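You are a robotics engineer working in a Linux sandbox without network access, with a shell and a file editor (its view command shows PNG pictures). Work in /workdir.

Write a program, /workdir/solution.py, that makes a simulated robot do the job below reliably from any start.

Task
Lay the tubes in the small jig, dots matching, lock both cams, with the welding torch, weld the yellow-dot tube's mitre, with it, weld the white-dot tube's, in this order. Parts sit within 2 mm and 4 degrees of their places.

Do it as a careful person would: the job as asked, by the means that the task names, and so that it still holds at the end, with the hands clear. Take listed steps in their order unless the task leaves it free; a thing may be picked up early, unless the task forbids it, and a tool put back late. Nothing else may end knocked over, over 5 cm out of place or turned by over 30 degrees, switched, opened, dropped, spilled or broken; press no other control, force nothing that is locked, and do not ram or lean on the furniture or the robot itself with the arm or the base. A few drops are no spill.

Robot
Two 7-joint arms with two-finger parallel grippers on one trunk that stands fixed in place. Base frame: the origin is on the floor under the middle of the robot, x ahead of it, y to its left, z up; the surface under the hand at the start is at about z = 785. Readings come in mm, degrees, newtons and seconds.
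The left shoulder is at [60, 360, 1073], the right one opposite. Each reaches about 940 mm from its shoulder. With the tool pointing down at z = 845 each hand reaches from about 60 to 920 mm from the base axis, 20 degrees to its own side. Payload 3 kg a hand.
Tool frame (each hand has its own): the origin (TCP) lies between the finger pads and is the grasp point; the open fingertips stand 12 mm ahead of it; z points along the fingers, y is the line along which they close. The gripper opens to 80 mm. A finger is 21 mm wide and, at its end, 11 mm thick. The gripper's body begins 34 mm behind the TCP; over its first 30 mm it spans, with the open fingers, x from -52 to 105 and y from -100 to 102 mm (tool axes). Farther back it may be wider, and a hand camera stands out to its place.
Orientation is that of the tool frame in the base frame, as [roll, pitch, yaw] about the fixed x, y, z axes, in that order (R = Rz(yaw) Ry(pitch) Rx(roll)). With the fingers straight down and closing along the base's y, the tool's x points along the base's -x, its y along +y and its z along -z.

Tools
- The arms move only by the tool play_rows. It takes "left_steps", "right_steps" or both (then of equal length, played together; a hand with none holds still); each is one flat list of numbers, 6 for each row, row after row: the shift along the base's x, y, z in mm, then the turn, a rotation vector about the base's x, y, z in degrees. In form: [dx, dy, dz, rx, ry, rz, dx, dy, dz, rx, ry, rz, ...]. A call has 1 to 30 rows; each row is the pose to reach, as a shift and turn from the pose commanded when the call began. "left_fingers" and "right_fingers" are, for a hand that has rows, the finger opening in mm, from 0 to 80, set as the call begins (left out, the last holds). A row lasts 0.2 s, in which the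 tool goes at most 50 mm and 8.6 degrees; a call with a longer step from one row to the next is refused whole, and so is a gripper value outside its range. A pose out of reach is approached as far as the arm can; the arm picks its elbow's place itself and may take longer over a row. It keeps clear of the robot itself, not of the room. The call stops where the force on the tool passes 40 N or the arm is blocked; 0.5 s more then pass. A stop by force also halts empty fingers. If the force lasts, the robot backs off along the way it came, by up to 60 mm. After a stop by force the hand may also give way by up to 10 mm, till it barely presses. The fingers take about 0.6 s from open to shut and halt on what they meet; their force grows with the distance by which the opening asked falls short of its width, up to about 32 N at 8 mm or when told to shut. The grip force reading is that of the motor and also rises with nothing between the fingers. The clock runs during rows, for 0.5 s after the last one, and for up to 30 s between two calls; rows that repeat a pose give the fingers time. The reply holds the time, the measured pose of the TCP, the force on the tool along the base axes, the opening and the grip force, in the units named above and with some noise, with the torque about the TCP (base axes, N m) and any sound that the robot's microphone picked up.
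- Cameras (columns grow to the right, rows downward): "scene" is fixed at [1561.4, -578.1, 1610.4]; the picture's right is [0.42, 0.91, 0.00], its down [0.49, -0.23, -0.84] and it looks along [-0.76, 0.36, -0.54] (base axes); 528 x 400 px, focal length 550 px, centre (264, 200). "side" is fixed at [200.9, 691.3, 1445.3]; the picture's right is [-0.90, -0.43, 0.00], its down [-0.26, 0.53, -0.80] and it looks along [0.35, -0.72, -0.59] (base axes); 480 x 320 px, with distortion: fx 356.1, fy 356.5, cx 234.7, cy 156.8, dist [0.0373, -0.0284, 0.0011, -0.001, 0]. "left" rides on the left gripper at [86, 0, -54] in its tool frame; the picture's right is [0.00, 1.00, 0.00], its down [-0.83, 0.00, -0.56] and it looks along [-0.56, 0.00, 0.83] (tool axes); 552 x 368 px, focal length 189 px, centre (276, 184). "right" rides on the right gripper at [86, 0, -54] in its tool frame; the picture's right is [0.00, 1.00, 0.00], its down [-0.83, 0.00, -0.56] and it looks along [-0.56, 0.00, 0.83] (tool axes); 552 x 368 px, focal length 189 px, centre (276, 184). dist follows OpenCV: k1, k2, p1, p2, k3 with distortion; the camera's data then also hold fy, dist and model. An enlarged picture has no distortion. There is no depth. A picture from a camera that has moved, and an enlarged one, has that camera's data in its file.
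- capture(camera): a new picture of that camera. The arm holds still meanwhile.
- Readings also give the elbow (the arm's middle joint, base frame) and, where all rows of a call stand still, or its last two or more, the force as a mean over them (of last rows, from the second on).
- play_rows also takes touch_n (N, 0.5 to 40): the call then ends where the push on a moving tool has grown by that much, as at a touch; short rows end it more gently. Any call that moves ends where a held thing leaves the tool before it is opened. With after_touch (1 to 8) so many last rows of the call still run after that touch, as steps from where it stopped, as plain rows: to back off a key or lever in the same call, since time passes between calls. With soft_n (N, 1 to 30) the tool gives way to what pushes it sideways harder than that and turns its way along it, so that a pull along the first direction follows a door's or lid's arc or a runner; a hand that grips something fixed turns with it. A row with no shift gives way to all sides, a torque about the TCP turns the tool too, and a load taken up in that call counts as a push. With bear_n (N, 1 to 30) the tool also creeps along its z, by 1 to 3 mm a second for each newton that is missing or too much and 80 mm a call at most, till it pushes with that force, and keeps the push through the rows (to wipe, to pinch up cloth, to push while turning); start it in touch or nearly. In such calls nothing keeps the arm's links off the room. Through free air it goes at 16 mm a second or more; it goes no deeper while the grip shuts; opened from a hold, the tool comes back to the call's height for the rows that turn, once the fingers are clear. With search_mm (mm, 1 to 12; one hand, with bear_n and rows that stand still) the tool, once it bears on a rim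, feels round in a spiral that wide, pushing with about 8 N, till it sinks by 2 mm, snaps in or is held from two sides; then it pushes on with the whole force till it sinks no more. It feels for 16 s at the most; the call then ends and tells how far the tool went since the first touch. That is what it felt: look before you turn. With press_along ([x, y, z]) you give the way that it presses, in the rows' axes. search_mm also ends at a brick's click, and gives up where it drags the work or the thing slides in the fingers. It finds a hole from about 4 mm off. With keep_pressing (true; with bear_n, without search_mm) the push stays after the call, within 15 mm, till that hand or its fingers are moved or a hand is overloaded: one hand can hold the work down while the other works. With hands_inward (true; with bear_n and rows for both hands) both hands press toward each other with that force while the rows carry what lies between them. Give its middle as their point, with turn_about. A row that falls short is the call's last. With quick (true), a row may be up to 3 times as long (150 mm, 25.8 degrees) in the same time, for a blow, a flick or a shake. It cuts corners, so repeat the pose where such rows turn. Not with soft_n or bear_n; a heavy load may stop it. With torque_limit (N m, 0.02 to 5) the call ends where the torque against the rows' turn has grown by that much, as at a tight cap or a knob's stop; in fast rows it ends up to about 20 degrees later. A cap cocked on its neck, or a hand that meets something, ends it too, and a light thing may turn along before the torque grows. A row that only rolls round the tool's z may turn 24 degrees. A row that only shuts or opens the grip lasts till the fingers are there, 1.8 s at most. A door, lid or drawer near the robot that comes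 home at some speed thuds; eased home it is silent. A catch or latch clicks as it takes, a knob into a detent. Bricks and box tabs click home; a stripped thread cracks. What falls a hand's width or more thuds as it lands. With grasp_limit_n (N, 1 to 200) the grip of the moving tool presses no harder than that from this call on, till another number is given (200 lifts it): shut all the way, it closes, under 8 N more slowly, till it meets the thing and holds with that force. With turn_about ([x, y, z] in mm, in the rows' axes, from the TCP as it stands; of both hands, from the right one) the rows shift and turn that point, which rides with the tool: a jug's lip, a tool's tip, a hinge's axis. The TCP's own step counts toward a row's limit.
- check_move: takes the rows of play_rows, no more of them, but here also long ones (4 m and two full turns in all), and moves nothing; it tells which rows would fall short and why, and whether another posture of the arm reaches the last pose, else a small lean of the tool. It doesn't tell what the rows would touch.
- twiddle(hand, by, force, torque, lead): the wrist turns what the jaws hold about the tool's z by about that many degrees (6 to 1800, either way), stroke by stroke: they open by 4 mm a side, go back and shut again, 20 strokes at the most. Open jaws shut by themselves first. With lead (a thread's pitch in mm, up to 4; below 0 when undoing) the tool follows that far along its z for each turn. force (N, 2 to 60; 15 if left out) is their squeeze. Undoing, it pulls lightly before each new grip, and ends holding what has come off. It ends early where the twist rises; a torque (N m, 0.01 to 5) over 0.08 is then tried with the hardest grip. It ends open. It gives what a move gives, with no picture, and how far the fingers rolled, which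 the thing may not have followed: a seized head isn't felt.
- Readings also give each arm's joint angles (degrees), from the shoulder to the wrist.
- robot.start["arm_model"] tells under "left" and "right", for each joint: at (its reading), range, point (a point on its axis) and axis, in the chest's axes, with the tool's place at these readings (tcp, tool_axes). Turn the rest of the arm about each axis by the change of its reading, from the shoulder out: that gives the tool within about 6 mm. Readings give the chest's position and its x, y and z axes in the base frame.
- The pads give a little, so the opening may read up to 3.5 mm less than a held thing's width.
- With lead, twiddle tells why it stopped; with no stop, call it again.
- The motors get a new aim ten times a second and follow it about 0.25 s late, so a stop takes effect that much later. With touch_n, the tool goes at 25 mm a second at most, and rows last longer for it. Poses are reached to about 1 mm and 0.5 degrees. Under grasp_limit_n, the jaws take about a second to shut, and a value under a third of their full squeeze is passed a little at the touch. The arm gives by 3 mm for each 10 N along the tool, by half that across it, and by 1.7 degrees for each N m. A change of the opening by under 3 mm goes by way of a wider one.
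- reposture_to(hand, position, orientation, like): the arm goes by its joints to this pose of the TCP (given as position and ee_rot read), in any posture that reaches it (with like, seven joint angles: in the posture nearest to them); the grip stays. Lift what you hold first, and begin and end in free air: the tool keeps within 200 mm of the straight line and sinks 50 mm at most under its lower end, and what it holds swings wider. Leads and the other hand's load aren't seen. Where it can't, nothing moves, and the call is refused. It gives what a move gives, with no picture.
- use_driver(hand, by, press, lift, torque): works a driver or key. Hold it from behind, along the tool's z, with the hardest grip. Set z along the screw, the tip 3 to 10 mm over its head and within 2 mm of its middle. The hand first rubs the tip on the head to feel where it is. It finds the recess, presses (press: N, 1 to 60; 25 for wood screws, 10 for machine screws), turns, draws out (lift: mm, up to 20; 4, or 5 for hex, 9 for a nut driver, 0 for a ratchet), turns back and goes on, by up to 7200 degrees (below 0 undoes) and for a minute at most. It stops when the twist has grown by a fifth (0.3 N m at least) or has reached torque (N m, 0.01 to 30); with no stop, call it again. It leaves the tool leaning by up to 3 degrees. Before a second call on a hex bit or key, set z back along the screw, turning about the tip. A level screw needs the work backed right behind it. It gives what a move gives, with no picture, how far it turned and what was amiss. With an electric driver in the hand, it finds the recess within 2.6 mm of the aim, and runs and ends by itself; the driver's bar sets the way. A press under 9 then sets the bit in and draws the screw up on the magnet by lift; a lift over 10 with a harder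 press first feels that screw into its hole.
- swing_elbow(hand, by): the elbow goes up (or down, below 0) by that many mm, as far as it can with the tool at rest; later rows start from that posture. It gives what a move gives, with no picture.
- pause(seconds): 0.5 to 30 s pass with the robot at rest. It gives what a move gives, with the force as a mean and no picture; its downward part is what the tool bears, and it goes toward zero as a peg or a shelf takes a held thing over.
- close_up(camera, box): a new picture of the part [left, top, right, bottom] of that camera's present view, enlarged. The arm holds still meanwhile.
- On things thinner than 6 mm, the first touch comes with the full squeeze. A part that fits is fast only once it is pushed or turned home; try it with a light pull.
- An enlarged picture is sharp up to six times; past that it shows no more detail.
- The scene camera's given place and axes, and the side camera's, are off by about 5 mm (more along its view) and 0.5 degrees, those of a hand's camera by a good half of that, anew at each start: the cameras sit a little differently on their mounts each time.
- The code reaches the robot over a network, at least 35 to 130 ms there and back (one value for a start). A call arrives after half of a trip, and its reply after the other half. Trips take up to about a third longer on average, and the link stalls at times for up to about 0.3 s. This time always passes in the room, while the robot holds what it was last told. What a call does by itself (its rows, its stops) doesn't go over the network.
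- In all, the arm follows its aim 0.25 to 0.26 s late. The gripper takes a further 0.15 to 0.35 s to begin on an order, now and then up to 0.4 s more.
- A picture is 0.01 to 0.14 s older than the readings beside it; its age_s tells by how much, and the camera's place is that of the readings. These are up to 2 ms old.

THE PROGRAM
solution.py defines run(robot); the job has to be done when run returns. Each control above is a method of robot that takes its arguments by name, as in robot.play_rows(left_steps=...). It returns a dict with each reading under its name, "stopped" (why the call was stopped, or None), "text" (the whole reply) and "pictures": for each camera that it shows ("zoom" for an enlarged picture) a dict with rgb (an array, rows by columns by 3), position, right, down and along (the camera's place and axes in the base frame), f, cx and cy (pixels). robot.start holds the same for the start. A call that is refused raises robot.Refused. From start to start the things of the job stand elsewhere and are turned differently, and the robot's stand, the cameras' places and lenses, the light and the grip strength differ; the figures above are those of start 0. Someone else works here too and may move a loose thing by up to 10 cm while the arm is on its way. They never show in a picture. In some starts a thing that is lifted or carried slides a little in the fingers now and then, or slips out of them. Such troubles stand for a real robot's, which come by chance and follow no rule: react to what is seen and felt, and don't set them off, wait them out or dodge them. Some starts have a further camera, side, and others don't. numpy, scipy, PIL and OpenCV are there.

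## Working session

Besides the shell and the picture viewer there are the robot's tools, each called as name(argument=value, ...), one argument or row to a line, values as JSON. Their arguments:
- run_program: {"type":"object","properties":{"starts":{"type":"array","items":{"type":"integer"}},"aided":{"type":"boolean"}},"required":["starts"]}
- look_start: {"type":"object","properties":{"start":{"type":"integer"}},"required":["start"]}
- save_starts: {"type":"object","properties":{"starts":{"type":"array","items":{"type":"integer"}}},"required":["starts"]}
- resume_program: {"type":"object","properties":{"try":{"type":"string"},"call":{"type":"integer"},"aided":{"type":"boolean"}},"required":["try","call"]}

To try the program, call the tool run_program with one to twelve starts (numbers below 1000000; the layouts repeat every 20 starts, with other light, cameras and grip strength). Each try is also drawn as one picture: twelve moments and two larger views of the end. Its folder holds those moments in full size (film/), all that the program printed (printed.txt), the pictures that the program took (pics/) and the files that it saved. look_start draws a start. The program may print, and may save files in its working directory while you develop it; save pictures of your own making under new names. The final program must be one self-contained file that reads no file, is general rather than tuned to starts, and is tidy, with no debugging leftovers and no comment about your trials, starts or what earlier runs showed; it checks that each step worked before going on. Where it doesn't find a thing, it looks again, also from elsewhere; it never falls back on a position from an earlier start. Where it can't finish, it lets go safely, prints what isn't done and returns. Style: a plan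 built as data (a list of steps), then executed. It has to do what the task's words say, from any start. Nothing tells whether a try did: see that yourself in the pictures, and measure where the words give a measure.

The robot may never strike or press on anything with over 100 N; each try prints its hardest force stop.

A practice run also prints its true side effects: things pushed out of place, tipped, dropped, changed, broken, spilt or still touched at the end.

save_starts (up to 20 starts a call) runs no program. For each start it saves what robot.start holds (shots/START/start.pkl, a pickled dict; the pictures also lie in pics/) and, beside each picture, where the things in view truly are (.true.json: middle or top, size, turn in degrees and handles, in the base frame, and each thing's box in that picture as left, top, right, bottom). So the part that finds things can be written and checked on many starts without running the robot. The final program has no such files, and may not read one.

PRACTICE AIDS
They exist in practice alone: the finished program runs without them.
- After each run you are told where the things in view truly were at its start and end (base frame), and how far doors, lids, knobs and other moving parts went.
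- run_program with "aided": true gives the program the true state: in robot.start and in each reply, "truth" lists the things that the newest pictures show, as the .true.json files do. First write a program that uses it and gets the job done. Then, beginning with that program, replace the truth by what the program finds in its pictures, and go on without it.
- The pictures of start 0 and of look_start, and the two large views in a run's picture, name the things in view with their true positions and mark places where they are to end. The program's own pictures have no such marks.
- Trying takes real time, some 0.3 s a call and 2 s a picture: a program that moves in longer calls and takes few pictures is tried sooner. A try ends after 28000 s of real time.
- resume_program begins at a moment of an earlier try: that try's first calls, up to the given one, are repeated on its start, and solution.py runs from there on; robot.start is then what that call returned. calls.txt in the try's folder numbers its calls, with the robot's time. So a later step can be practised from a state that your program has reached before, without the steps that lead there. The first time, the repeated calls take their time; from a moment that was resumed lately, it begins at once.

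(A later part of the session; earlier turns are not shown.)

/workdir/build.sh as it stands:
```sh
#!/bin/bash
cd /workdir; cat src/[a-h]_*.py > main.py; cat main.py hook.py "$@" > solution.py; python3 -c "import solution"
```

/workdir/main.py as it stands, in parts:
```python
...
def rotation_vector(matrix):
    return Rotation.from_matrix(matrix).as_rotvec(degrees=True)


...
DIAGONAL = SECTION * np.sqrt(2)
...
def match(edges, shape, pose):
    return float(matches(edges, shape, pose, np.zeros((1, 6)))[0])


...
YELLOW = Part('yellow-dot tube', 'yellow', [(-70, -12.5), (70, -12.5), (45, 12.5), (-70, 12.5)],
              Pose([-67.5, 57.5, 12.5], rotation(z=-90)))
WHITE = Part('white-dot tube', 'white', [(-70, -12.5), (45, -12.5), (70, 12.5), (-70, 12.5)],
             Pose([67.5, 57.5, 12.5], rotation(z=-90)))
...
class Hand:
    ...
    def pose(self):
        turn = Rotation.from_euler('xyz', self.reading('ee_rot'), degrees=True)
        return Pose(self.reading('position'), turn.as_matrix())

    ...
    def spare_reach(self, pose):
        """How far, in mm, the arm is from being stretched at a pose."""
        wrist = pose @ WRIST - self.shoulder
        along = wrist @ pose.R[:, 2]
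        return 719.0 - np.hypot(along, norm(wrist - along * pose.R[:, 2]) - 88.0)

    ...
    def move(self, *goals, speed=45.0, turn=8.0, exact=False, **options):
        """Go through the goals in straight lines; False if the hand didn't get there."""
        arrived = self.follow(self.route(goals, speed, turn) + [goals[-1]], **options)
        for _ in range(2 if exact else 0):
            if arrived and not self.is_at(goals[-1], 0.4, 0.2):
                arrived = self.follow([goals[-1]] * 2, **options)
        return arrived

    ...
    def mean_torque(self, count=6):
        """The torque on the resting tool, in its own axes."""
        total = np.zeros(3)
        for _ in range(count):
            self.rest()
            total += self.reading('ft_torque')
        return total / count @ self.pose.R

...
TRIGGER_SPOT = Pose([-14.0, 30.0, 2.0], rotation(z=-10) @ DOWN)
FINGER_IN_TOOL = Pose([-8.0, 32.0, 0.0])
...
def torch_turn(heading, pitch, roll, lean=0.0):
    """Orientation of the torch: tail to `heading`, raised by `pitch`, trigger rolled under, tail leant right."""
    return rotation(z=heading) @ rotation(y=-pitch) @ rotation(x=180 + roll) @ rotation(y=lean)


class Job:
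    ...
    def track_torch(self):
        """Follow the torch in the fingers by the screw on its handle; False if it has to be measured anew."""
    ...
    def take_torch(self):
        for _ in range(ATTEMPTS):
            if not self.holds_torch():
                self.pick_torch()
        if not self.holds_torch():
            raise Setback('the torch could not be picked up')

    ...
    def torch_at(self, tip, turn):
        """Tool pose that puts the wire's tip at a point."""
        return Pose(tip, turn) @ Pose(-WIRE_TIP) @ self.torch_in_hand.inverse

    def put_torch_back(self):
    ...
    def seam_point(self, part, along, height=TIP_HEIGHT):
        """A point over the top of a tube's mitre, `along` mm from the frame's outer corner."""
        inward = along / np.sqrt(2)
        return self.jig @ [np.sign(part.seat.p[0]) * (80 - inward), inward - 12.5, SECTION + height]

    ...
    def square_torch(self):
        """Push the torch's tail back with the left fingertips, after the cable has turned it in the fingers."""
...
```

View /workdir/v/m.png

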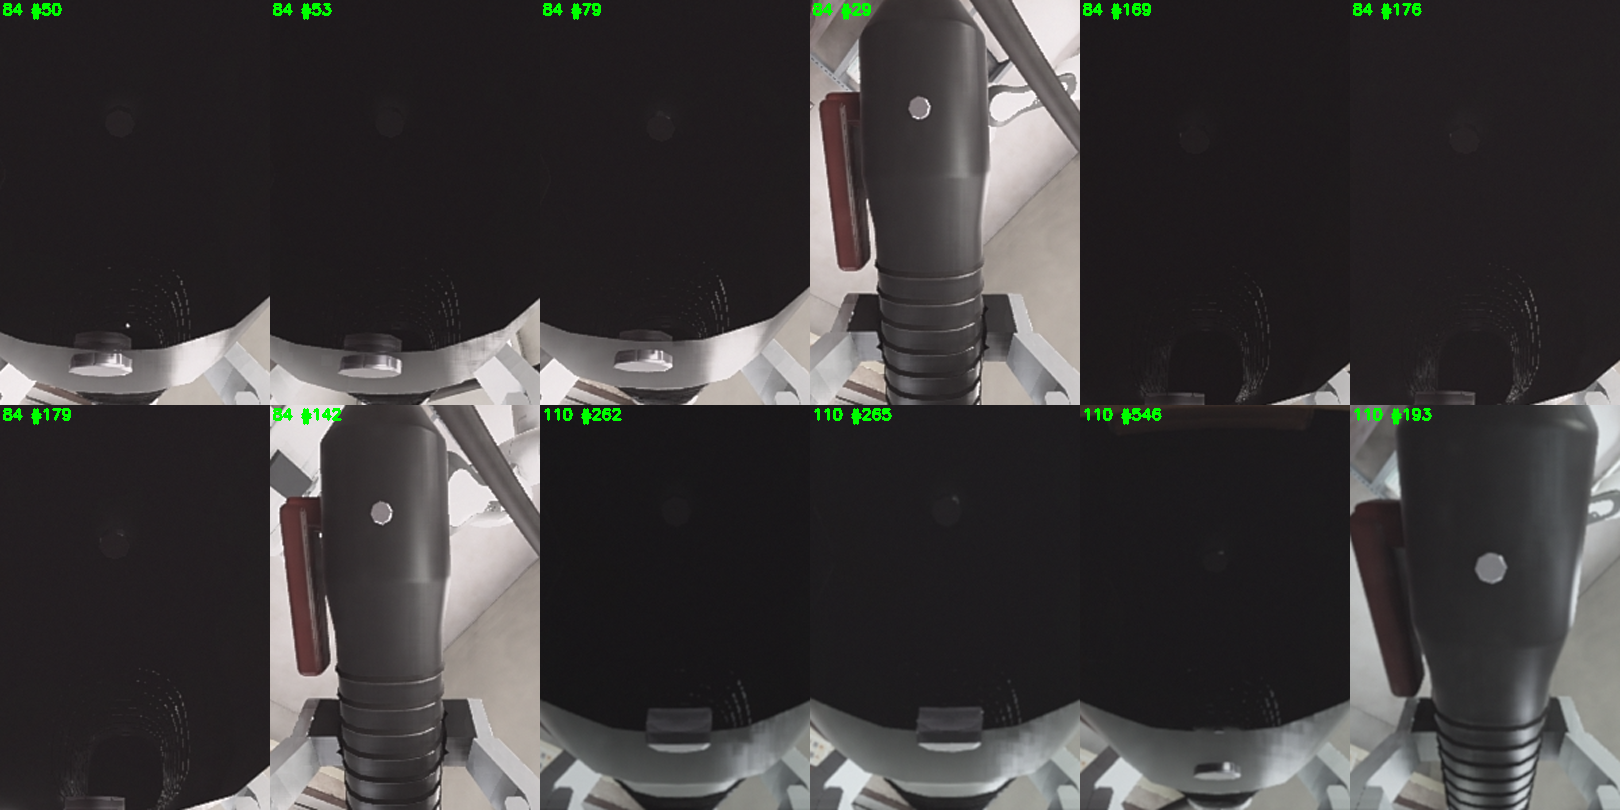

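View /workdir/runs/039_start84/film.png

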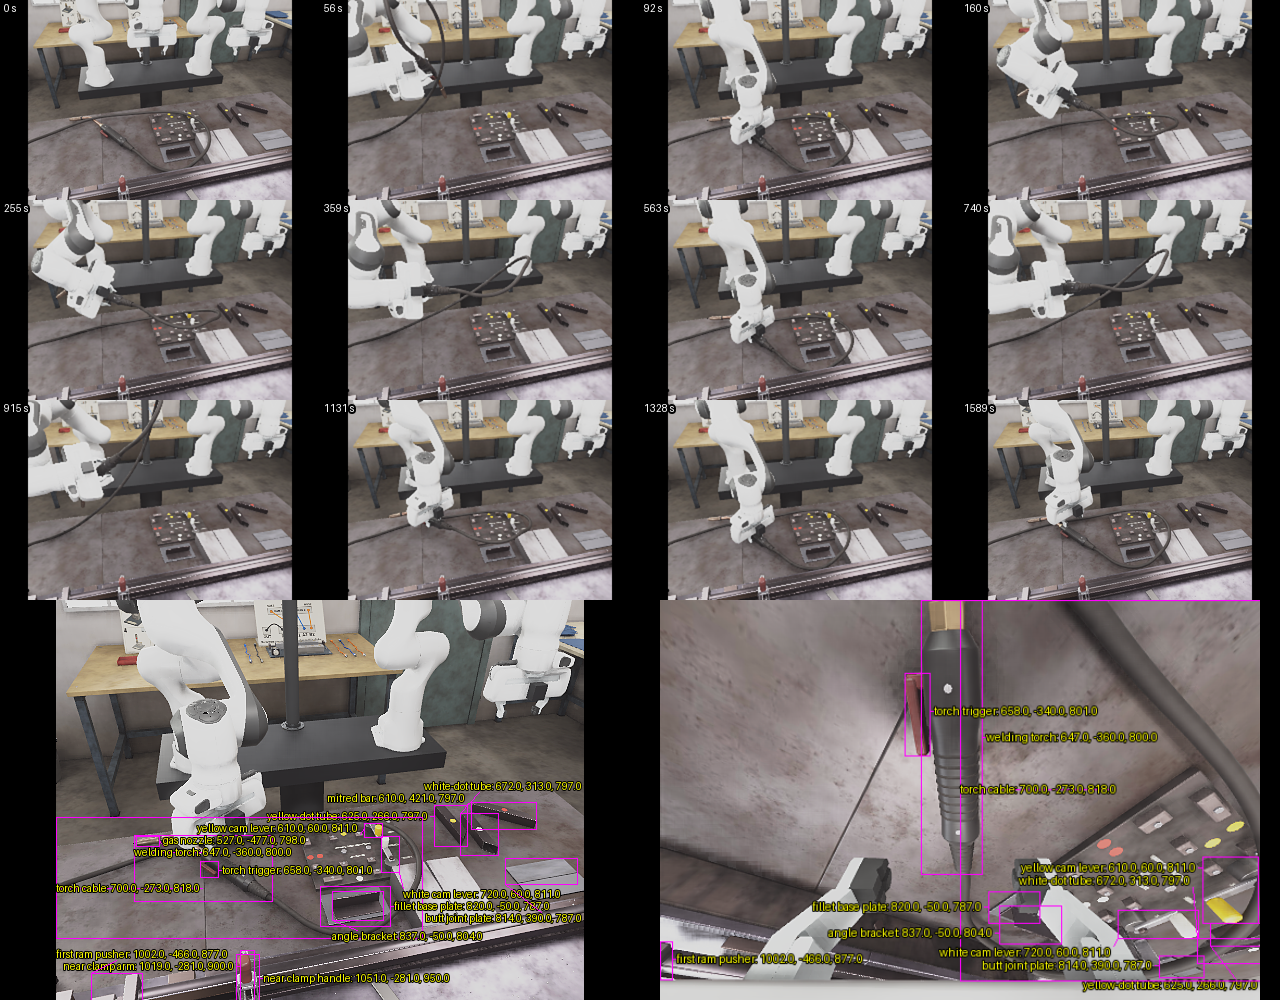

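```bash
cd /workdir && cat > tq.py <<'EOF'
import glob,re,sys
for r in sorted(glob.glob('runs/'+sys.argv[1])):
    out=[]; ctx=[]; lim=int(sys.argv[2]) if len(sys.argv)>2 else 60
    for l in open(r+'/log.txt'):
        t=re.sub(r' +',' ',l.strip())
        if t.startswith('> '):
            ctx.append(t[2:]); k=t[2:].split(':')[0]
            if k in('pick_torch','hover','square_torch','put_torch_back','weld_run','measure_jig'): out.append('|'+t[2:].replace('_torch','').upper()[:9])
        if t.startswith('< ') and ctx:
            if t.startswith('< track_torch') and ctx[-2:-1] and ctx[-2].split(':')[0] in('hover','square_torch'): out.append('tw%.0f%s'%(-float(t.split('[')[-1].split()[1]),'' if 'True' in t else '?'))
            ctx.pop()
        m=re.match(r'#(\d+).*\(r .*T \[ ?(\S+) (\S+) (\S+?) ?\] gap (\S+)',t)
        if m and '(l ' not in t and float(m.group(5))<40 and ctx and ctx[-1].split(':')[0] in('hover','pick_torch'): out.append('(%s %s)'%(m.group(3),m.group(4)))
    print(r[5:],*out[:lim])
EOF
python3 tq.py '034_start84'; python3 tq.py '034_start81' 25; python3 tq.py '027_start4[19]' 25;  python3 tq.py '038_start101' 25; python3 tq.py '039_start84' 25; ls runs | grep -E "start(4|9|24|29|44|49|64|69|84|89|1|21|41|61|81)$" | tr '\n' ' '
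```

```text
034_start84 |PICK (0.03 -0.04) (0.16 0.04) (0.11 0.1) (0.09 -0.01) |MEASURE_J |HOVER:YEL tw-21? (0.13 -0.) tw-21 |HOVER:YEL tw9? (0.03 -0.13) tw9? |SQUARE tw-0? (0.05 -0.12) tw-0? |SQUARE tw10? (0.08 -0.12) tw14 |SQUARE tw11? (0.08 -0.1) tw11 |SQUARE tw11? (0.1 -0.08) tw11 |SQUARE tw10? |PUT_BACK |PICK (-0.02 -0.01) (0.09 0.04) (0.12 0.02) (0.09 -0.1) |HOVER:YEL tw-0? (0.02 -0.18) tw-0? |SQUARE tw5? (-0.03 -0.14) tw5 |WELD_RUN: |HOVER:WHI tw5 (-0.02 -0.22) tw5 |WELD_RUN: |PUT_BACK
034_start81 |PICK (0.07 -0.05) (0.13 -0.02) (-0.01 -0.08) |MEASURE_J |HOVER:YEL tw-8? (-0.01 -0.04) tw-8 |HOVER:YEL tw-8 (-0.02 -0.02) tw-8 |WELD_RUN: |HOVER:WHI tw-8 (-0.09 -0.07) tw-8 |WELD_RUN: |PUT_BACK
027_start41 |PICK (-0.18 0.05) (0.09 -0.01) (-0.08 -0.06) |MEASURE_J |HOVER:YEL tw-7? (-0.06 -0.09) tw-7 |WELD_RUN: |HOVER:WHI tw-8 (-0.07 -0.08) tw-8 |WELD_RUN: |PUT_BACK
027_start49 |PICK (0.03 -0.01) (0.07 -0.22) (0.05 -0.11) |MEASURE_J |HOVER:YEL tw-19? (-0.01 -0.13) tw-19 |WELD_RUN: |HOVER:WHI tw-15 (0.08 -0.13) tw-18? (0.03 -0.19) tw-18 |WELD_RUN: |PUT_BACK
038_start101 |PICK (-0.02 0.03) (0.13 -0.07) (0. -0.07) |MEASURE_J |HOVER:YEL tw-16? (-0.03 -0.04) tw-16 |WELD_RUN: |HOVER:WHI tw-1 (-0.04 -0.11) tw-5? (-0.01 -0.1) tw-5 |WELD_RUN: |PUT_BACK
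039_start84 |PICK (0.03 -0.04) (0.16 0.02) (0.1 0.09) (0.11 -0.01) |PUT_BACK |PICK (-0.03 -0.01) (0.15 0.03) (0.12 0.04) (0.1 -0.07) |PUT_BACK |PICK (0.04 0.) (0.14 0.05) (0.14 0.03) (0.13 -0.08) |PUT_BACK |PICK (0.03 -0.) (0.19 0.04) (0.11 -0.01) (0.13 -0.15) |PUT_BACK |PICK
004_start1 004_start4 017_start1 017_start4 018_start1 018_start4 019_start1 019_start4 019_start9 020_start4 021_start21 021_start24 021_start29 024_start4 025_start1 025_start4 025_start9 026_start4 027_start41 027_start49 032_start1 033_start1 034_start81 034_start84 039_start84 
```

View /workdir/runs/034_start84/film.png

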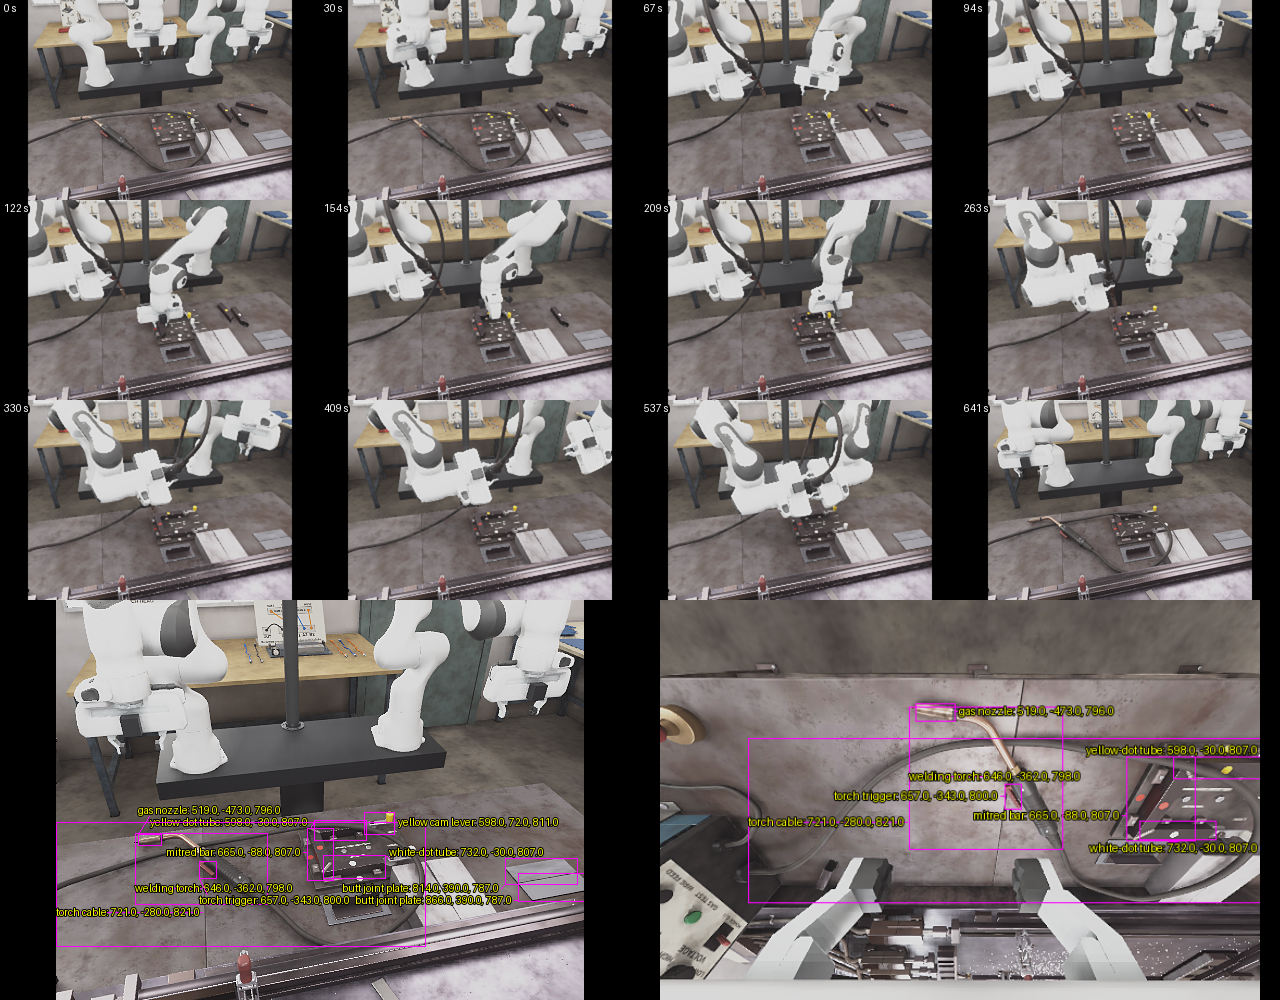

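```bash
cd /workdir && cat > x11.py <<'EOF'
def probe(job):
    job.take_torch(); job.track_torch()
    for part,ps in((YELLOW,(50,62)),(WHITE,(66,54))):
      spot=job.seam_point(part,DIAGONAL/2,40)
      for h,p,l in [(h,p,l) for p,hs in zip(ps,((12,0,-12),(-12,0,12))) for h in hs for l in (-10,0)]:
        tw=job.twist; goal=job.torch_at(spot,torch_turn(job.jig.yaw+h,p,90,l))
        if job.right.spare_reach(goal)<-25: continue
        job.right.move(goal,speed=25,turn=5); job.track_torch(); T=job.right.mean_torque(4)
        torch=job.right.pose@job.torch_in_hand; R=torch.R
        f=least_squares(lambda a:rotation_vector(torch_turn(a[0],a[1],90,a[2])@R.T),[h,p,l]).x
        with open('probe.txt','a') as o: print(part.colour[0],*['%.0f'%x for x in (*f,job.twist)],'%.1f'%(job.twist-tw),*['%.2f'%x for x in T[1:]],'%.0f %.0f'%(job.right.spare_reach(job.right.pose),job.left.spare_reach(torch@TRIGGER_SPOT@FINGER_IN_TOOL.inverse)),'LOST'*(job.screw_in_hand is None),file=o)
        if job.twist>9 or job.screw_in_hand is None: job.square_torch()
    job.put_torch_back()
PLAN=PLAN[:3]+[('probe',probe)]
EOF
./build.sh x11.py
```

```text
(no output)
```

run_program(
  starts=[84,64,49,41],
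  aided=true,
)

```text
start 84: the program ran to its end; ended at 551 s after 378 calls; force stops 0; side effects: none; picture: runs/040_start84/film.png
truly, at the start (base frame, mm): mitred bar middle [610.0, 421.0, 797.0], turned -41.0 degrees; yellow-dot tube middle [625.0, 266.0, 797.0], turned 2.0 degrees; white-dot tube middle [672.0, 313.0, 797.0], turned -2.0 degrees; welding torch middle [644.0, -360.0, 801.0], turned -6.0 degrees; yellow cam lever middle [610.0, 60.0, 811.0], turned to 90.0 degrees (shut 0.0, open 90.0); torch cable middle [710.0, -282.0, 824.0]; white cam lever middle [720.0, 60.0, 811.0], turned to 90.0 degrees (shut 0.0, open 90.0); butt joint plate middle [814.0, 390.0, 787.0], turned -90.0 degrees; torch trigger middle [656.0, -341.0, 801.0], turned to -0.0 degrees (shut 0.0, open 8.0); angle bracket middle [837.0, -50.0, 804.0], turned -90.0 degrees; fillet base plate middle [820.0, -50.0, 787.0], turned -90.0 degrees; butt joint plate middle [866.0, 390.0, 787.0], turned -90.0 degrees; channel offcut middle [860.0, 156.0, 810.0], turned -92.0 degrees
truly, at the end (base frame, mm): mitred bar middle [610.0, 421.0, 797.0], turned -41.0 degrees; yellow-dot tube middle [625.0, 266.0, 797.0], turned 2.0 degrees; white-dot tube middle [672.0, 313.0, 797.0], turned -2.0 degrees; welding torch middle [645.0, -362.0, 800.0], turned -7.0 degrees; torch cable middle [732.0, -269.0, 817.0]; torch trigger middle [657.0, -343.0, 800.0], turned to -0.0 degrees (shut 0.0, open 8.0); gas nozzle middle [517.0, -471.0, 797.0], turned -7.0 degrees; fillet base plate middle [820.0, -50.0, 787.0], turned -90.0 degrees; angle bracket middle [837.0, -50.0, 804.0], turned -90.0 degrees; near clamp arm middle [1019.0, -281.0, 900.0], turned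 to 1.3 degrees (shut 0.0, open 85.0); first ram pusher middle [1002.0, -466.0, 877.0], slid to 21.7 (shut 0.0, open 25.0); white cam lever middle [720.0, 60.0, 811.0], turned to 90.0 degrees (shut 0.0, open 90.0); near clamp handle middle [1051.0, -281.0, 950.0], turned to -0.0 degrees (shut 0.0, open 60.0); yellow cam lever middle [610.0, 60.0, 811.0], turned to 90.0 degrees (shut 0.0, open 90.0); butt joint plate middle [814.0, 390.0, 787.0], turned -90.0 degrees; tube offcut middle [888.0, -620.0, 800.0], turned -35.0 degrees
truly, parts that move: yellow cam lever turns from 0 (shut) to 90 (open) degrees: 90 at the start, 90 to 90 on the way, 90 at the end; white cam lever turns from 0 (shut) to 90 (open) degrees: 90 at the start, 90 to 90 on the way, 90 at the end; torch trigger turns from 0 (shut) to 8 (open) degrees: -0 at the start, -0 to -0 on the way, -0 at the end; near clamp arm turns from 0 (shut) to 85 (open) degrees: 1.3 at the start, 1.3 to 1.3 on the way, 1.3 at the end; near clamp handle turns from 0 (shut) to 60 (open) degrees: -0 at the start, -0 to -0 on the way, -0 at the end; first ram pusher slides from 0 (shut) to 25 (open) mm: 21.7 at the start, 21.7 to 21.7 on the way, 21.7 at the end
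The job is done.

start 64: the program ran to its end; ended at 298 s after 218 calls; force stops 0; side effects: none; picture: runs/040_start64/film.png
truly, at the start (base frame, mm): mitred bar middle [610.0, 420.0, 797.0], turned -41.0 degrees; yellow-dot tube middle [625.0, 266.0, 797.0], turned 2.0 degrees; white-dot tube middle [672.0, 313.0, 797.0], turned -2.0 degrees; welding torch middle [644.0, -360.0, 801.0], turned -6.0 degrees; torch cable middle [710.0, -282.0, 824.0]; yellow cam lever middle [610.0, 60.0, 811.0], turned to 90.0 degrees (shut 0.0, open 90.0); white cam lever middle [720.0, 60.0, 811.0], turned to 90.0 degrees (shut 0.0, open 90.0); torch trigger middle [656.0, -341.0, 801.0], turned to -0.0 degrees (shut 0.0, open 8.0); angle bracket middle [837.0, -50.0, 804.0], turned -90.0 degrees; fillet base plate middle [820.0, -50.0, 787.0], turned -90.0 degrees; butt joint plate middle [814.0, 390.0, 787.0], turned -90.0 degrees
truly, at the end (base frame, mm): mitred bar middle [610.0, 420.0, 797.0], turned -41.0 degrees; yellow-dot tube middle [625.0, 266.0, 797.0], turned 2.0 degrees; white-dot tube middle [672.0, 313.0, 797.0], turned -2.0 degrees; welding torch middle [646.0, -363.0, 799.0], turned -5.0 degrees; torch cable middle [725.0, -273.0, 816.0]; torch trigger middle [657.0, -344.0, 800.0], turned to -0.0 degrees (shut 0.0, open 8.0); gas nozzle middle [520.0, -475.0, 797.0], turned -5.0 degrees; fillet base plate middle [820.0, -50.0, 787.0], turned -90.0 degrees; angle bracket middle [837.0, -50.0, 804.0], turned -90.0 degrees; near clamp arm middle [1019.0, -281.0, 900.0], turned to 1.3 degrees (shut 0.0, open 85.0); first ram pusher middle [1002.0, -466.0, 877.0], slid to 21.7 (shut 0.0, open 25.0); white cam lever middle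 [720.0, 60.0, 811.0], turned to 90.0 degrees (shut 0.0, open 90.0); near clamp handle middle [1051.0, -281.0, 950.0], turned to -0.0 degrees (shut 0.0, open 60.0); yellow cam lever middle [610.0, 60.0, 811.0], turned to 90.0 degrees (shut 0.0, open 90.0); butt joint plate middle [814.0, 390.0, 787.0], turned -90.0 degrees; tube offcut middle [888.0, -620.0, 800.0], turned -35.0 degrees
truly, parts that move: yellow cam lever turns from 0 (shut) to 90 (open) degrees: 90 at the start, 90 to 90 on the way, 90 at the end; white cam lever turns from 0 (shut) to 90 (open) degrees: 90 at the start, 90 to 90 on the way, 90 at the end; torch trigger turns from 0 (shut) to 8 (open) degrees: -0 at the start, -0 to -0 on the way, -0 at the end; near clamp arm turns from 0 (shut) to 85 (open) degrees: 1.3 at the start, 1.3 to 1.3 on the way, 1.3 at the end; near clamp handle turns from 0 (shut) to 60 (open) degrees: -0 at the start, -0 to -0 on the way, -0 at the end; first ram pusher slides from 0 (shut) to 25 (open) mm: 21.7 at the start, 21.7 to 21.7 on the way, 21.7 at the end
The job is done.

start 49: the program ran to its end; ended at 310 s after 225 calls; force stops 0; side effects: none; picture: runs/040_start49/film.png
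truly, at the start (base frame, mm): mitred bar middle [649.0, 206.0, 797.0], turned -90.0 degrees; yellow-dot tube middle [624.0, 283.0, 797.0], turned -11.0 degrees; white-dot tube middle [627.0, 400.0, 797.0], turned 8.0 degrees; welding torch middle [643.0, -355.0, 801.0], turned -5.0 degrees; yellow cam lever middle [610.0, 60.0, 811.0], turned to 90.0 degrees (shut 0.0, open 90.0); torch cable middle [717.0, -277.0, 824.0]; torch trigger middle [655.0, -336.0, 801.0], turned to -0.0 degrees (shut 0.0, open 8.0); white cam lever middle [720.0, 60.0, 811.0], turned to 90.0 degrees (shut 0.0, open 90.0)
truly, at the end (base frame, mm): mitred bar middle [649.0, 206.0, 797.0], turned -90.0 degrees; yellow-dot tube middle [624.0, 283.0, 797.0], turned -11.0 degrees; white-dot tube middle [627.0, 400.0, 797.0], turned 8.0 degrees; welding torch middle [646.0, -357.0, 799.0], turned -5.0 degrees; torch cable middle [738.0, -268.0, 820.0]; torch trigger middle [657.0, -338.0, 801.0], turned to -0.0 degrees (shut 0.0, open 8.0); gas nozzle middle [520.0, -469.0, 798.0], turned -5.0 degrees; fillet base plate middle [820.0, -50.0, 787.0], turned -90.0 degrees; angle bracket middle [837.0, -50.0, 804.0], turned -90.0 degrees; near clamp arm middle [1019.0, -281.0, 900.0], turned to 1.3 degrees (shut 0.0, open 85.0); white cam lever middle [720.0, 60.0, 811.0], turned to 90.0 degrees (shut 0.0, open 90.0); yellow cam lever middle [610.0, 60.0, 811.0], turned to 90.0 degrees (shut 0.0, open 90.0); first ram pusher middle [1002.0, -466.0, 877.0], slid to 21.7 (shut 0.0, open 25.0); near clamp handle middle [1051.0, -281.0, 950.0], turned to -0.0 degrees (shut 0.0, open 60.0); butt joint plate middle [814.0, 390.0, 787.0], turned -90.0 degrees; tube offcut middle [888.0, -620.0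, 800.0], turned -35.0 degrees
truly, parts that move: yellow cam lever turns from 0 (shut) to 90 (open) degrees: 90 at the start, 90 to 90 on the way, 90 at the end; torch trigger turns from 0 (shut) to 8 (open) degrees: -0 at the start, -0 to -0 on the way, -0 at the end; white cam lever turns from 0 (shut) to 90 (open) degrees: 90 at the start, 90 to 90 on the way, 90 at the end; near clamp arm turns from 0 (shut) to 85 (open) degrees: 1.3 at the start, 1.3 to 1.3 on the way, 1.3 at the end; near clamp handle turns from 0 (shut) to 60 (open) degrees: -0 at the start, -0 to -0 on the way, -0 at the end; first ram pusher slides from 0 (shut) to 25 (open) mm: 21.7 at the start, 21.7 to 21.7 on the way, 21.7 at the end
The job is done.

start 41: the program ran to its end; ended at 311 s after 224 calls; force stops 1, the hardest at 40 N; side effects: none; picture: runs/040_start41/film.png
truly, at the start (base frame, mm): mitred bar middle [435.0, 112.0, 797.0], turned -89.0 degrees; yellow-dot tube middle [464.0, 188.0, 797.0], turned -10.0 degrees; white-dot tube middle [350.0, 308.0, 797.0], turned 63.0 degrees; welding torch middle [436.0, -430.0, 800.0], turned -3.0 degrees; torch cable middle [531.0, -333.0, 822.0]; angle bracket middle [637.0, -100.0, 804.0], turned -90.0 degrees; butt joint plate middle [614.0, 340.0, 787.0], turned -90.0 degrees; fillet base plate middle [620.0, -100.0, 787.0], turned -90.0 degrees; white cam lever middle [520.0, 10.0, 811.0], turned to 90.0 degrees (shut 0.0, open 90.0); butt joint plate middle [666.0, 340.0, 787.0], turned -90.0 degrees; channel offcut middle [660.0, 106.0, 810.0], turned -92.0 degrees; yellow cam lever middle [410.0, 10.0, 811.0], turned to 90.0 degrees (shut 0.0, open 90.0); near frame rail middle [795.0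, -58.0, 869.0], turned -90.0 degrees; channel offcut middle [660.0, 29.0, 810.0], turned -90.0 degrees; near clamp arm middle [819.0, -331.0, 900.0], turned to 1.3 degrees (shut 0.0, open 85.0); near clamp handle middle [851.0, -331.0, 950.0], turned to -0.0 degrees (shut 0.0, open 60.0)
truly, at the end (base frame, mm): mitred bar middle [435.0, 112.0, 797.0], turned -89.0 degrees; yellow-dot tube middle [464.0, 188.0, 797.0], turned -10.0 degrees; white-dot tube middle [350.0, 308.0, 797.0], turned 63.0 degrees; welding torch middle [438.0, -435.0, 798.0], turned -2.0 degrees; torch cable middle [521.0, -345.0, 816.0]; torch trigger middle [448.0, -415.0, 800.0], turned to -0.0 degrees (shut 0.0, open 8.0); gas nozzle middle [318.0, -552.0, 795.0], turned -2.0 degrees; butt joint plate middle [614.0, 340.0, 787.0], turned -90.0 degrees; box section offcut middle [680.0, 542.0, 812.0], turned 0.0 degrees; butt joint plate middle [666.0, 340.0, 787.0], turned -90.0 degrees; fillet base plate middle [620.0, -100.0, 787.0], turned -90.0 degrees; angle bracket middle [637.0, -100.0, 804.0], turned -90.0 degrees; square tube middle [814.0, 511.0, 865.0], turned 0.0 degrees; near clamp arm middle [819.0, -331.0, 900.0], turned to 1.3 degrees (shut 0.0, open 85.0); square tube middle [817.0, 533.0, 865.0], turned 0.0 degrees; square tube middle [820.0, 554.0, 865.0], turned 0.0 degrees
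truly, parts that move: white cam lever turns from 0 (shut) to 90 (open) degrees: 90 at the start, 90 to 90 on the way, 90 at the end; yellow cam lever turns from 0 (shut) to 90 (open) degrees: 90 at the start, 90 to 90 on the way, 90 at the end; near clamp arm turns from 0 (shut) to 85 (open) degrees: 1.3 at the start, 1.3 to 1.3 on the way, 1.3 at the end; near clamp handle turns from 0 (shut) to 60 (open) degrees: -0 at the start, -0 to -0 on the way, -0 at the end; torch trigger turns from 0 (shut) to 8 (open) degrees: -0 at the start, -0 to -0 on the way, -0 at the end; first ram pusher slides from 0 (shut) to 25 (open) mm: 21.7 at the start, 21.7 to 21.7 on the way, 21.7 at the end
The job is done.
```

```bash
cd /workdir; ls -d runs/040_*; paste runs/040_*/probe.txt | column -t -s$'\t'; python3 tq.py '040_*' 6
```

```text
runs/040_start41
runs/040_start49
runs/040_start64
runs/040_start84
040_start41 |PICK (0.11 -0.06) (0.06 -0.04) (-0.05 -0.1) |MEASURE_J |SQUARE
040_start49 |PICK (0.01 -0.01) (-0.01 -0.06) (0.02 -0.07) (0.06 -0.1) |MEASURE_J
040_start64 |PICK (0.02 -0.03) (0.24 -0.47) (0.27 -0.32) (0.11 -0.03) |MEASURE_J
040_start84 |PICK (-0.06 -0.02) (0.19 0.07) (0.1 0.04) (0.13 -0.03) |MEASURE_Jbash: column: command not found
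```

```bash
cd /workdir && ls runs | tail -15 && for d in runs/040_*; do echo $d; cat $d/probe.txt; done
```

```text
038_start101
038_start102
038_start103
038_start105
038_start107
038_start110
038_start114
038_start116
039_start103
039_start110
039_start84
040_start41
040_start49
040_start64
040_start84
runs/040_start41
y 12 47 -18 5 12.1 0.12 0.08 297 276 
y 12 47 -19 6 1.0 0.14 0.12 298 276 
y 12 47 -19 7 0.1 0.14 0.11 298 276 
y 12 47 -19 7 0.1 0.14 0.11 298 276 
y 12 47 -19 7 0.1 0.11 0.09 298 276 
y -13 50 -2 7 0.0 1.48 0.40 412 241 LOST
y -12 62 -10 -1 -0.1 -0.06 -0.16 416 318 
y -12 62 0 -1 -0.1 -0.07 -0.16 451 287 
y -0 62 -10 -2 -0.1 -0.07 -0.18 385 349 
y 0 62 -0 -2 -0.1 -0.07 -0.18 408 315 
y 12 62 -10 -2 -0.1 -0.05 -0.20 351 367 
y 12 62 -1 -1 1.0 -0.04 -0.18 367 330 
w 12 66 -10 -1 -0.1 -0.01 -0.23 240 281 
w 12 66 -0 -1 -0.0 -0.01 -0.18 251 244 
w 1 66 -10 -1 -0.0 -0.05 -0.22 274 258 
w -0 66 -0 -1 -0.0 -0.04 -0.20 297 225 
w -12 66 -10 -1 -0.1 -0.06 -0.21 303 219 
w -12 66 1 -2 -1.2 -0.06 -0.20 337 194 
w -12 54 -10 -2 -0.2 -0.05 -0.13 248 178 
w -12 54 -2 -0 2.1 -0.06 -0.11 279 151 
w 0 54 -8 -2 -1.6 -0.04 -0.16 215 216 
w -0 54 -0 -2 -0.0 -0.05 -0.16 238 186 
w 12 54 -10 -2 -0.1 -0.02 -0.17 177 251 
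w 12 54 -0 -2 -0.1 -0.05 -0.16 193 215 
runs/040_start49
y 12 48 -20 2 18.0 0.08 -0.10 79 165 
y 12 48 -20 2 0.0 0.12 -0.06 79 166 
y 12 48 -20 2 0.0 0.15 -0.05 79 166 
y 12 48 -20 2 0.0 0.13 -0.05 79 166 
y 12 48 -20 2 0.0 0.13 -0.07 79 166 
y -4 49 -6 2 0.0 0.15 -0.11 169 134 LOST
y -12 62 -10 -1 0.0 -0.01 -0.22 215 168 
y -12 62 0 -1 -0.0 0.00 -0.17 251 144 
y -0 62 -10 -2 -0.0 0.00 -0.18 186 209 
y 0 62 -0 -2 0.0 0.01 -0.21 208 183 
y 12 62 -10 -2 -0.0 0.00 -0.22 151 244 
y 12 62 -0 -2 0.0 0.01 -0.19 167 211 
w 12 66 -10 -2 -0.0 0.03 -0.24 41 138 
w 12 66 -0 -2 0.0 0.04 -0.21 53 103 
w 0 66 -10 -2 0.0 0.03 -0.24 72 99 
w -0 66 -0 -1 0.0 0.03 -0.23 96 73 
w -12 66 -10 -2 -0.0 -0.01 -0.23 105 55 
w -12 66 -0 -1 0.0 0.01 -0.21 136 35 
w -12 54 -10 -2 -0.0 0.04 -0.18 45 10 
w -12 54 -0 -2 -0.0 0.02 -0.18 83 -14 
w -0 54 -10 -2 0.0 0.01 -0.20 15 57 
w 0 54 -0 -1 0.0 0.02 -0.16 37 28 
w 8 54 -7 -2 -0.0 0.03 -0.20 0 81 
w 10 54 -4 -1 0.0 0.01 -0.19 0 73 
runs/040_start64
y 12 49 -7 -0 0.0 0.18 -0.02 111 169 LOST
y 12 50 -0 -5 0.0 0.03 -0.19 100 173 
y -1 50 -10 -5 -0.0 0.03 -0.17 115 169 
y -0 50 0 -5 0.0 0.02 -0.18 146 137 
y -12 50 -10 -5 -0.0 0.01 -0.15 153 125 
y -13 50 -0 -5 0.0 0.03 -0.17 189 94 
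y -12 62 -10 -5 -0.0 0.01 -0.20 209 168 
y -13 62 -0 -5 -0.0 0.03 -0.18 243 142 
y -0 62 -10 -5 -0.1 0.03 -0.22 175 211 
y -0 62 -0 -5 -0.0 0.03 -0.21 201 181 
y 12 62 -10 -5 0.0 0.01 -0.22 143 246 
y 11 62 -0 -5 0.0 0.05 -0.21 158 211 
w 12 66 -10 -5 0.0 0.05 -0.25 33 135 
w 12 66 0 -5 0.0 0.06 -0.23 44 104 
w -0 66 -10 -5 0.0 0.05 -0.24 64 98 
w -1 66 -0 -5 0.0 0.04 -0.22 90 73 
w -12 66 -10 -5 0.0 0.03 -0.25 98 54 
w -12 66 -0 -5 -0.0 0.04 -0.23 127 34 
w -12 54 -10 -5 -0.0 0.02 -0.22 38 10 
w -13 54 -0 -5 0.0 0.05 -0.19 74 -15 
w -0 54 -10 -5 0.1 0.05 -0.20 5 58 
w -1 54 -0 -5 0.1 0.04 -0.18 31 25 
w 9 54 0 -5 0.0 0.05 -0.17 0 56 
runs/040_start84
y 11 47 -20 -2 19.9 0.03 -0.05 69 167 
y 11 47 -20 -2 0.0 0.06 0.00 68 167 
y 11 47 -20 -2 0.1 0.05 -0.00 69 167 
y 12 47 -20 -2 0.1 0.04 0.01 69 167 
y 12 47 -20 -2 0.0 0.05 0.00 69 167 
y -13 50 -1 -2 0.0 0.79 -0.03 197 94 LOST
y -12 62 -10 11 0.1 0.13 -0.13 235 167 
y -13 62 -0 12 0.0 0.08 -0.09 266 142 
y -1 62 -11 13 0.7 0.08 -0.09 210 210 
y -1 62 -0 12 0.0 0.07 -0.08 232 179 
y 11 62 -10 13 0.6 0.10 -0.05 180 244 
y 11 62 -0 13 0.1 0.04 -0.08 194 210 
w 11 66 -10 13 0.0 0.03 0.02 68 134 LOST
w 11 66 -0 13 0.1 0.07 -0.03 76 102 
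w -1 66 -23 13 13.4 -0.07 -0.00 77 102 
w -1 66 -0 10 0.0 0.12 -0.06 114 72 LOST
w -12 66 -10 0 0.0 -0.04 -0.06 106 53 LOST
w -13 66 0 0 0.0 0.08 -0.10 137 32 LOST
w -13 54 -10 0 0.0 -0.01 -0.12 52 9 LOST
w -12 54 -0 0 0.0 0.05 -0.17 84 -16 LOST
w -1 54 -10 0 0.0 -0.06 -0.07 17 55 LOST
w -1 54 -2 12 2.2 0.11 -0.14 64 28 
w 11 54 -10 13 0.3 0.04 -0.06 13 96 
w 11 54 0 13 0.1 0.07 -0.06 28 61 
```

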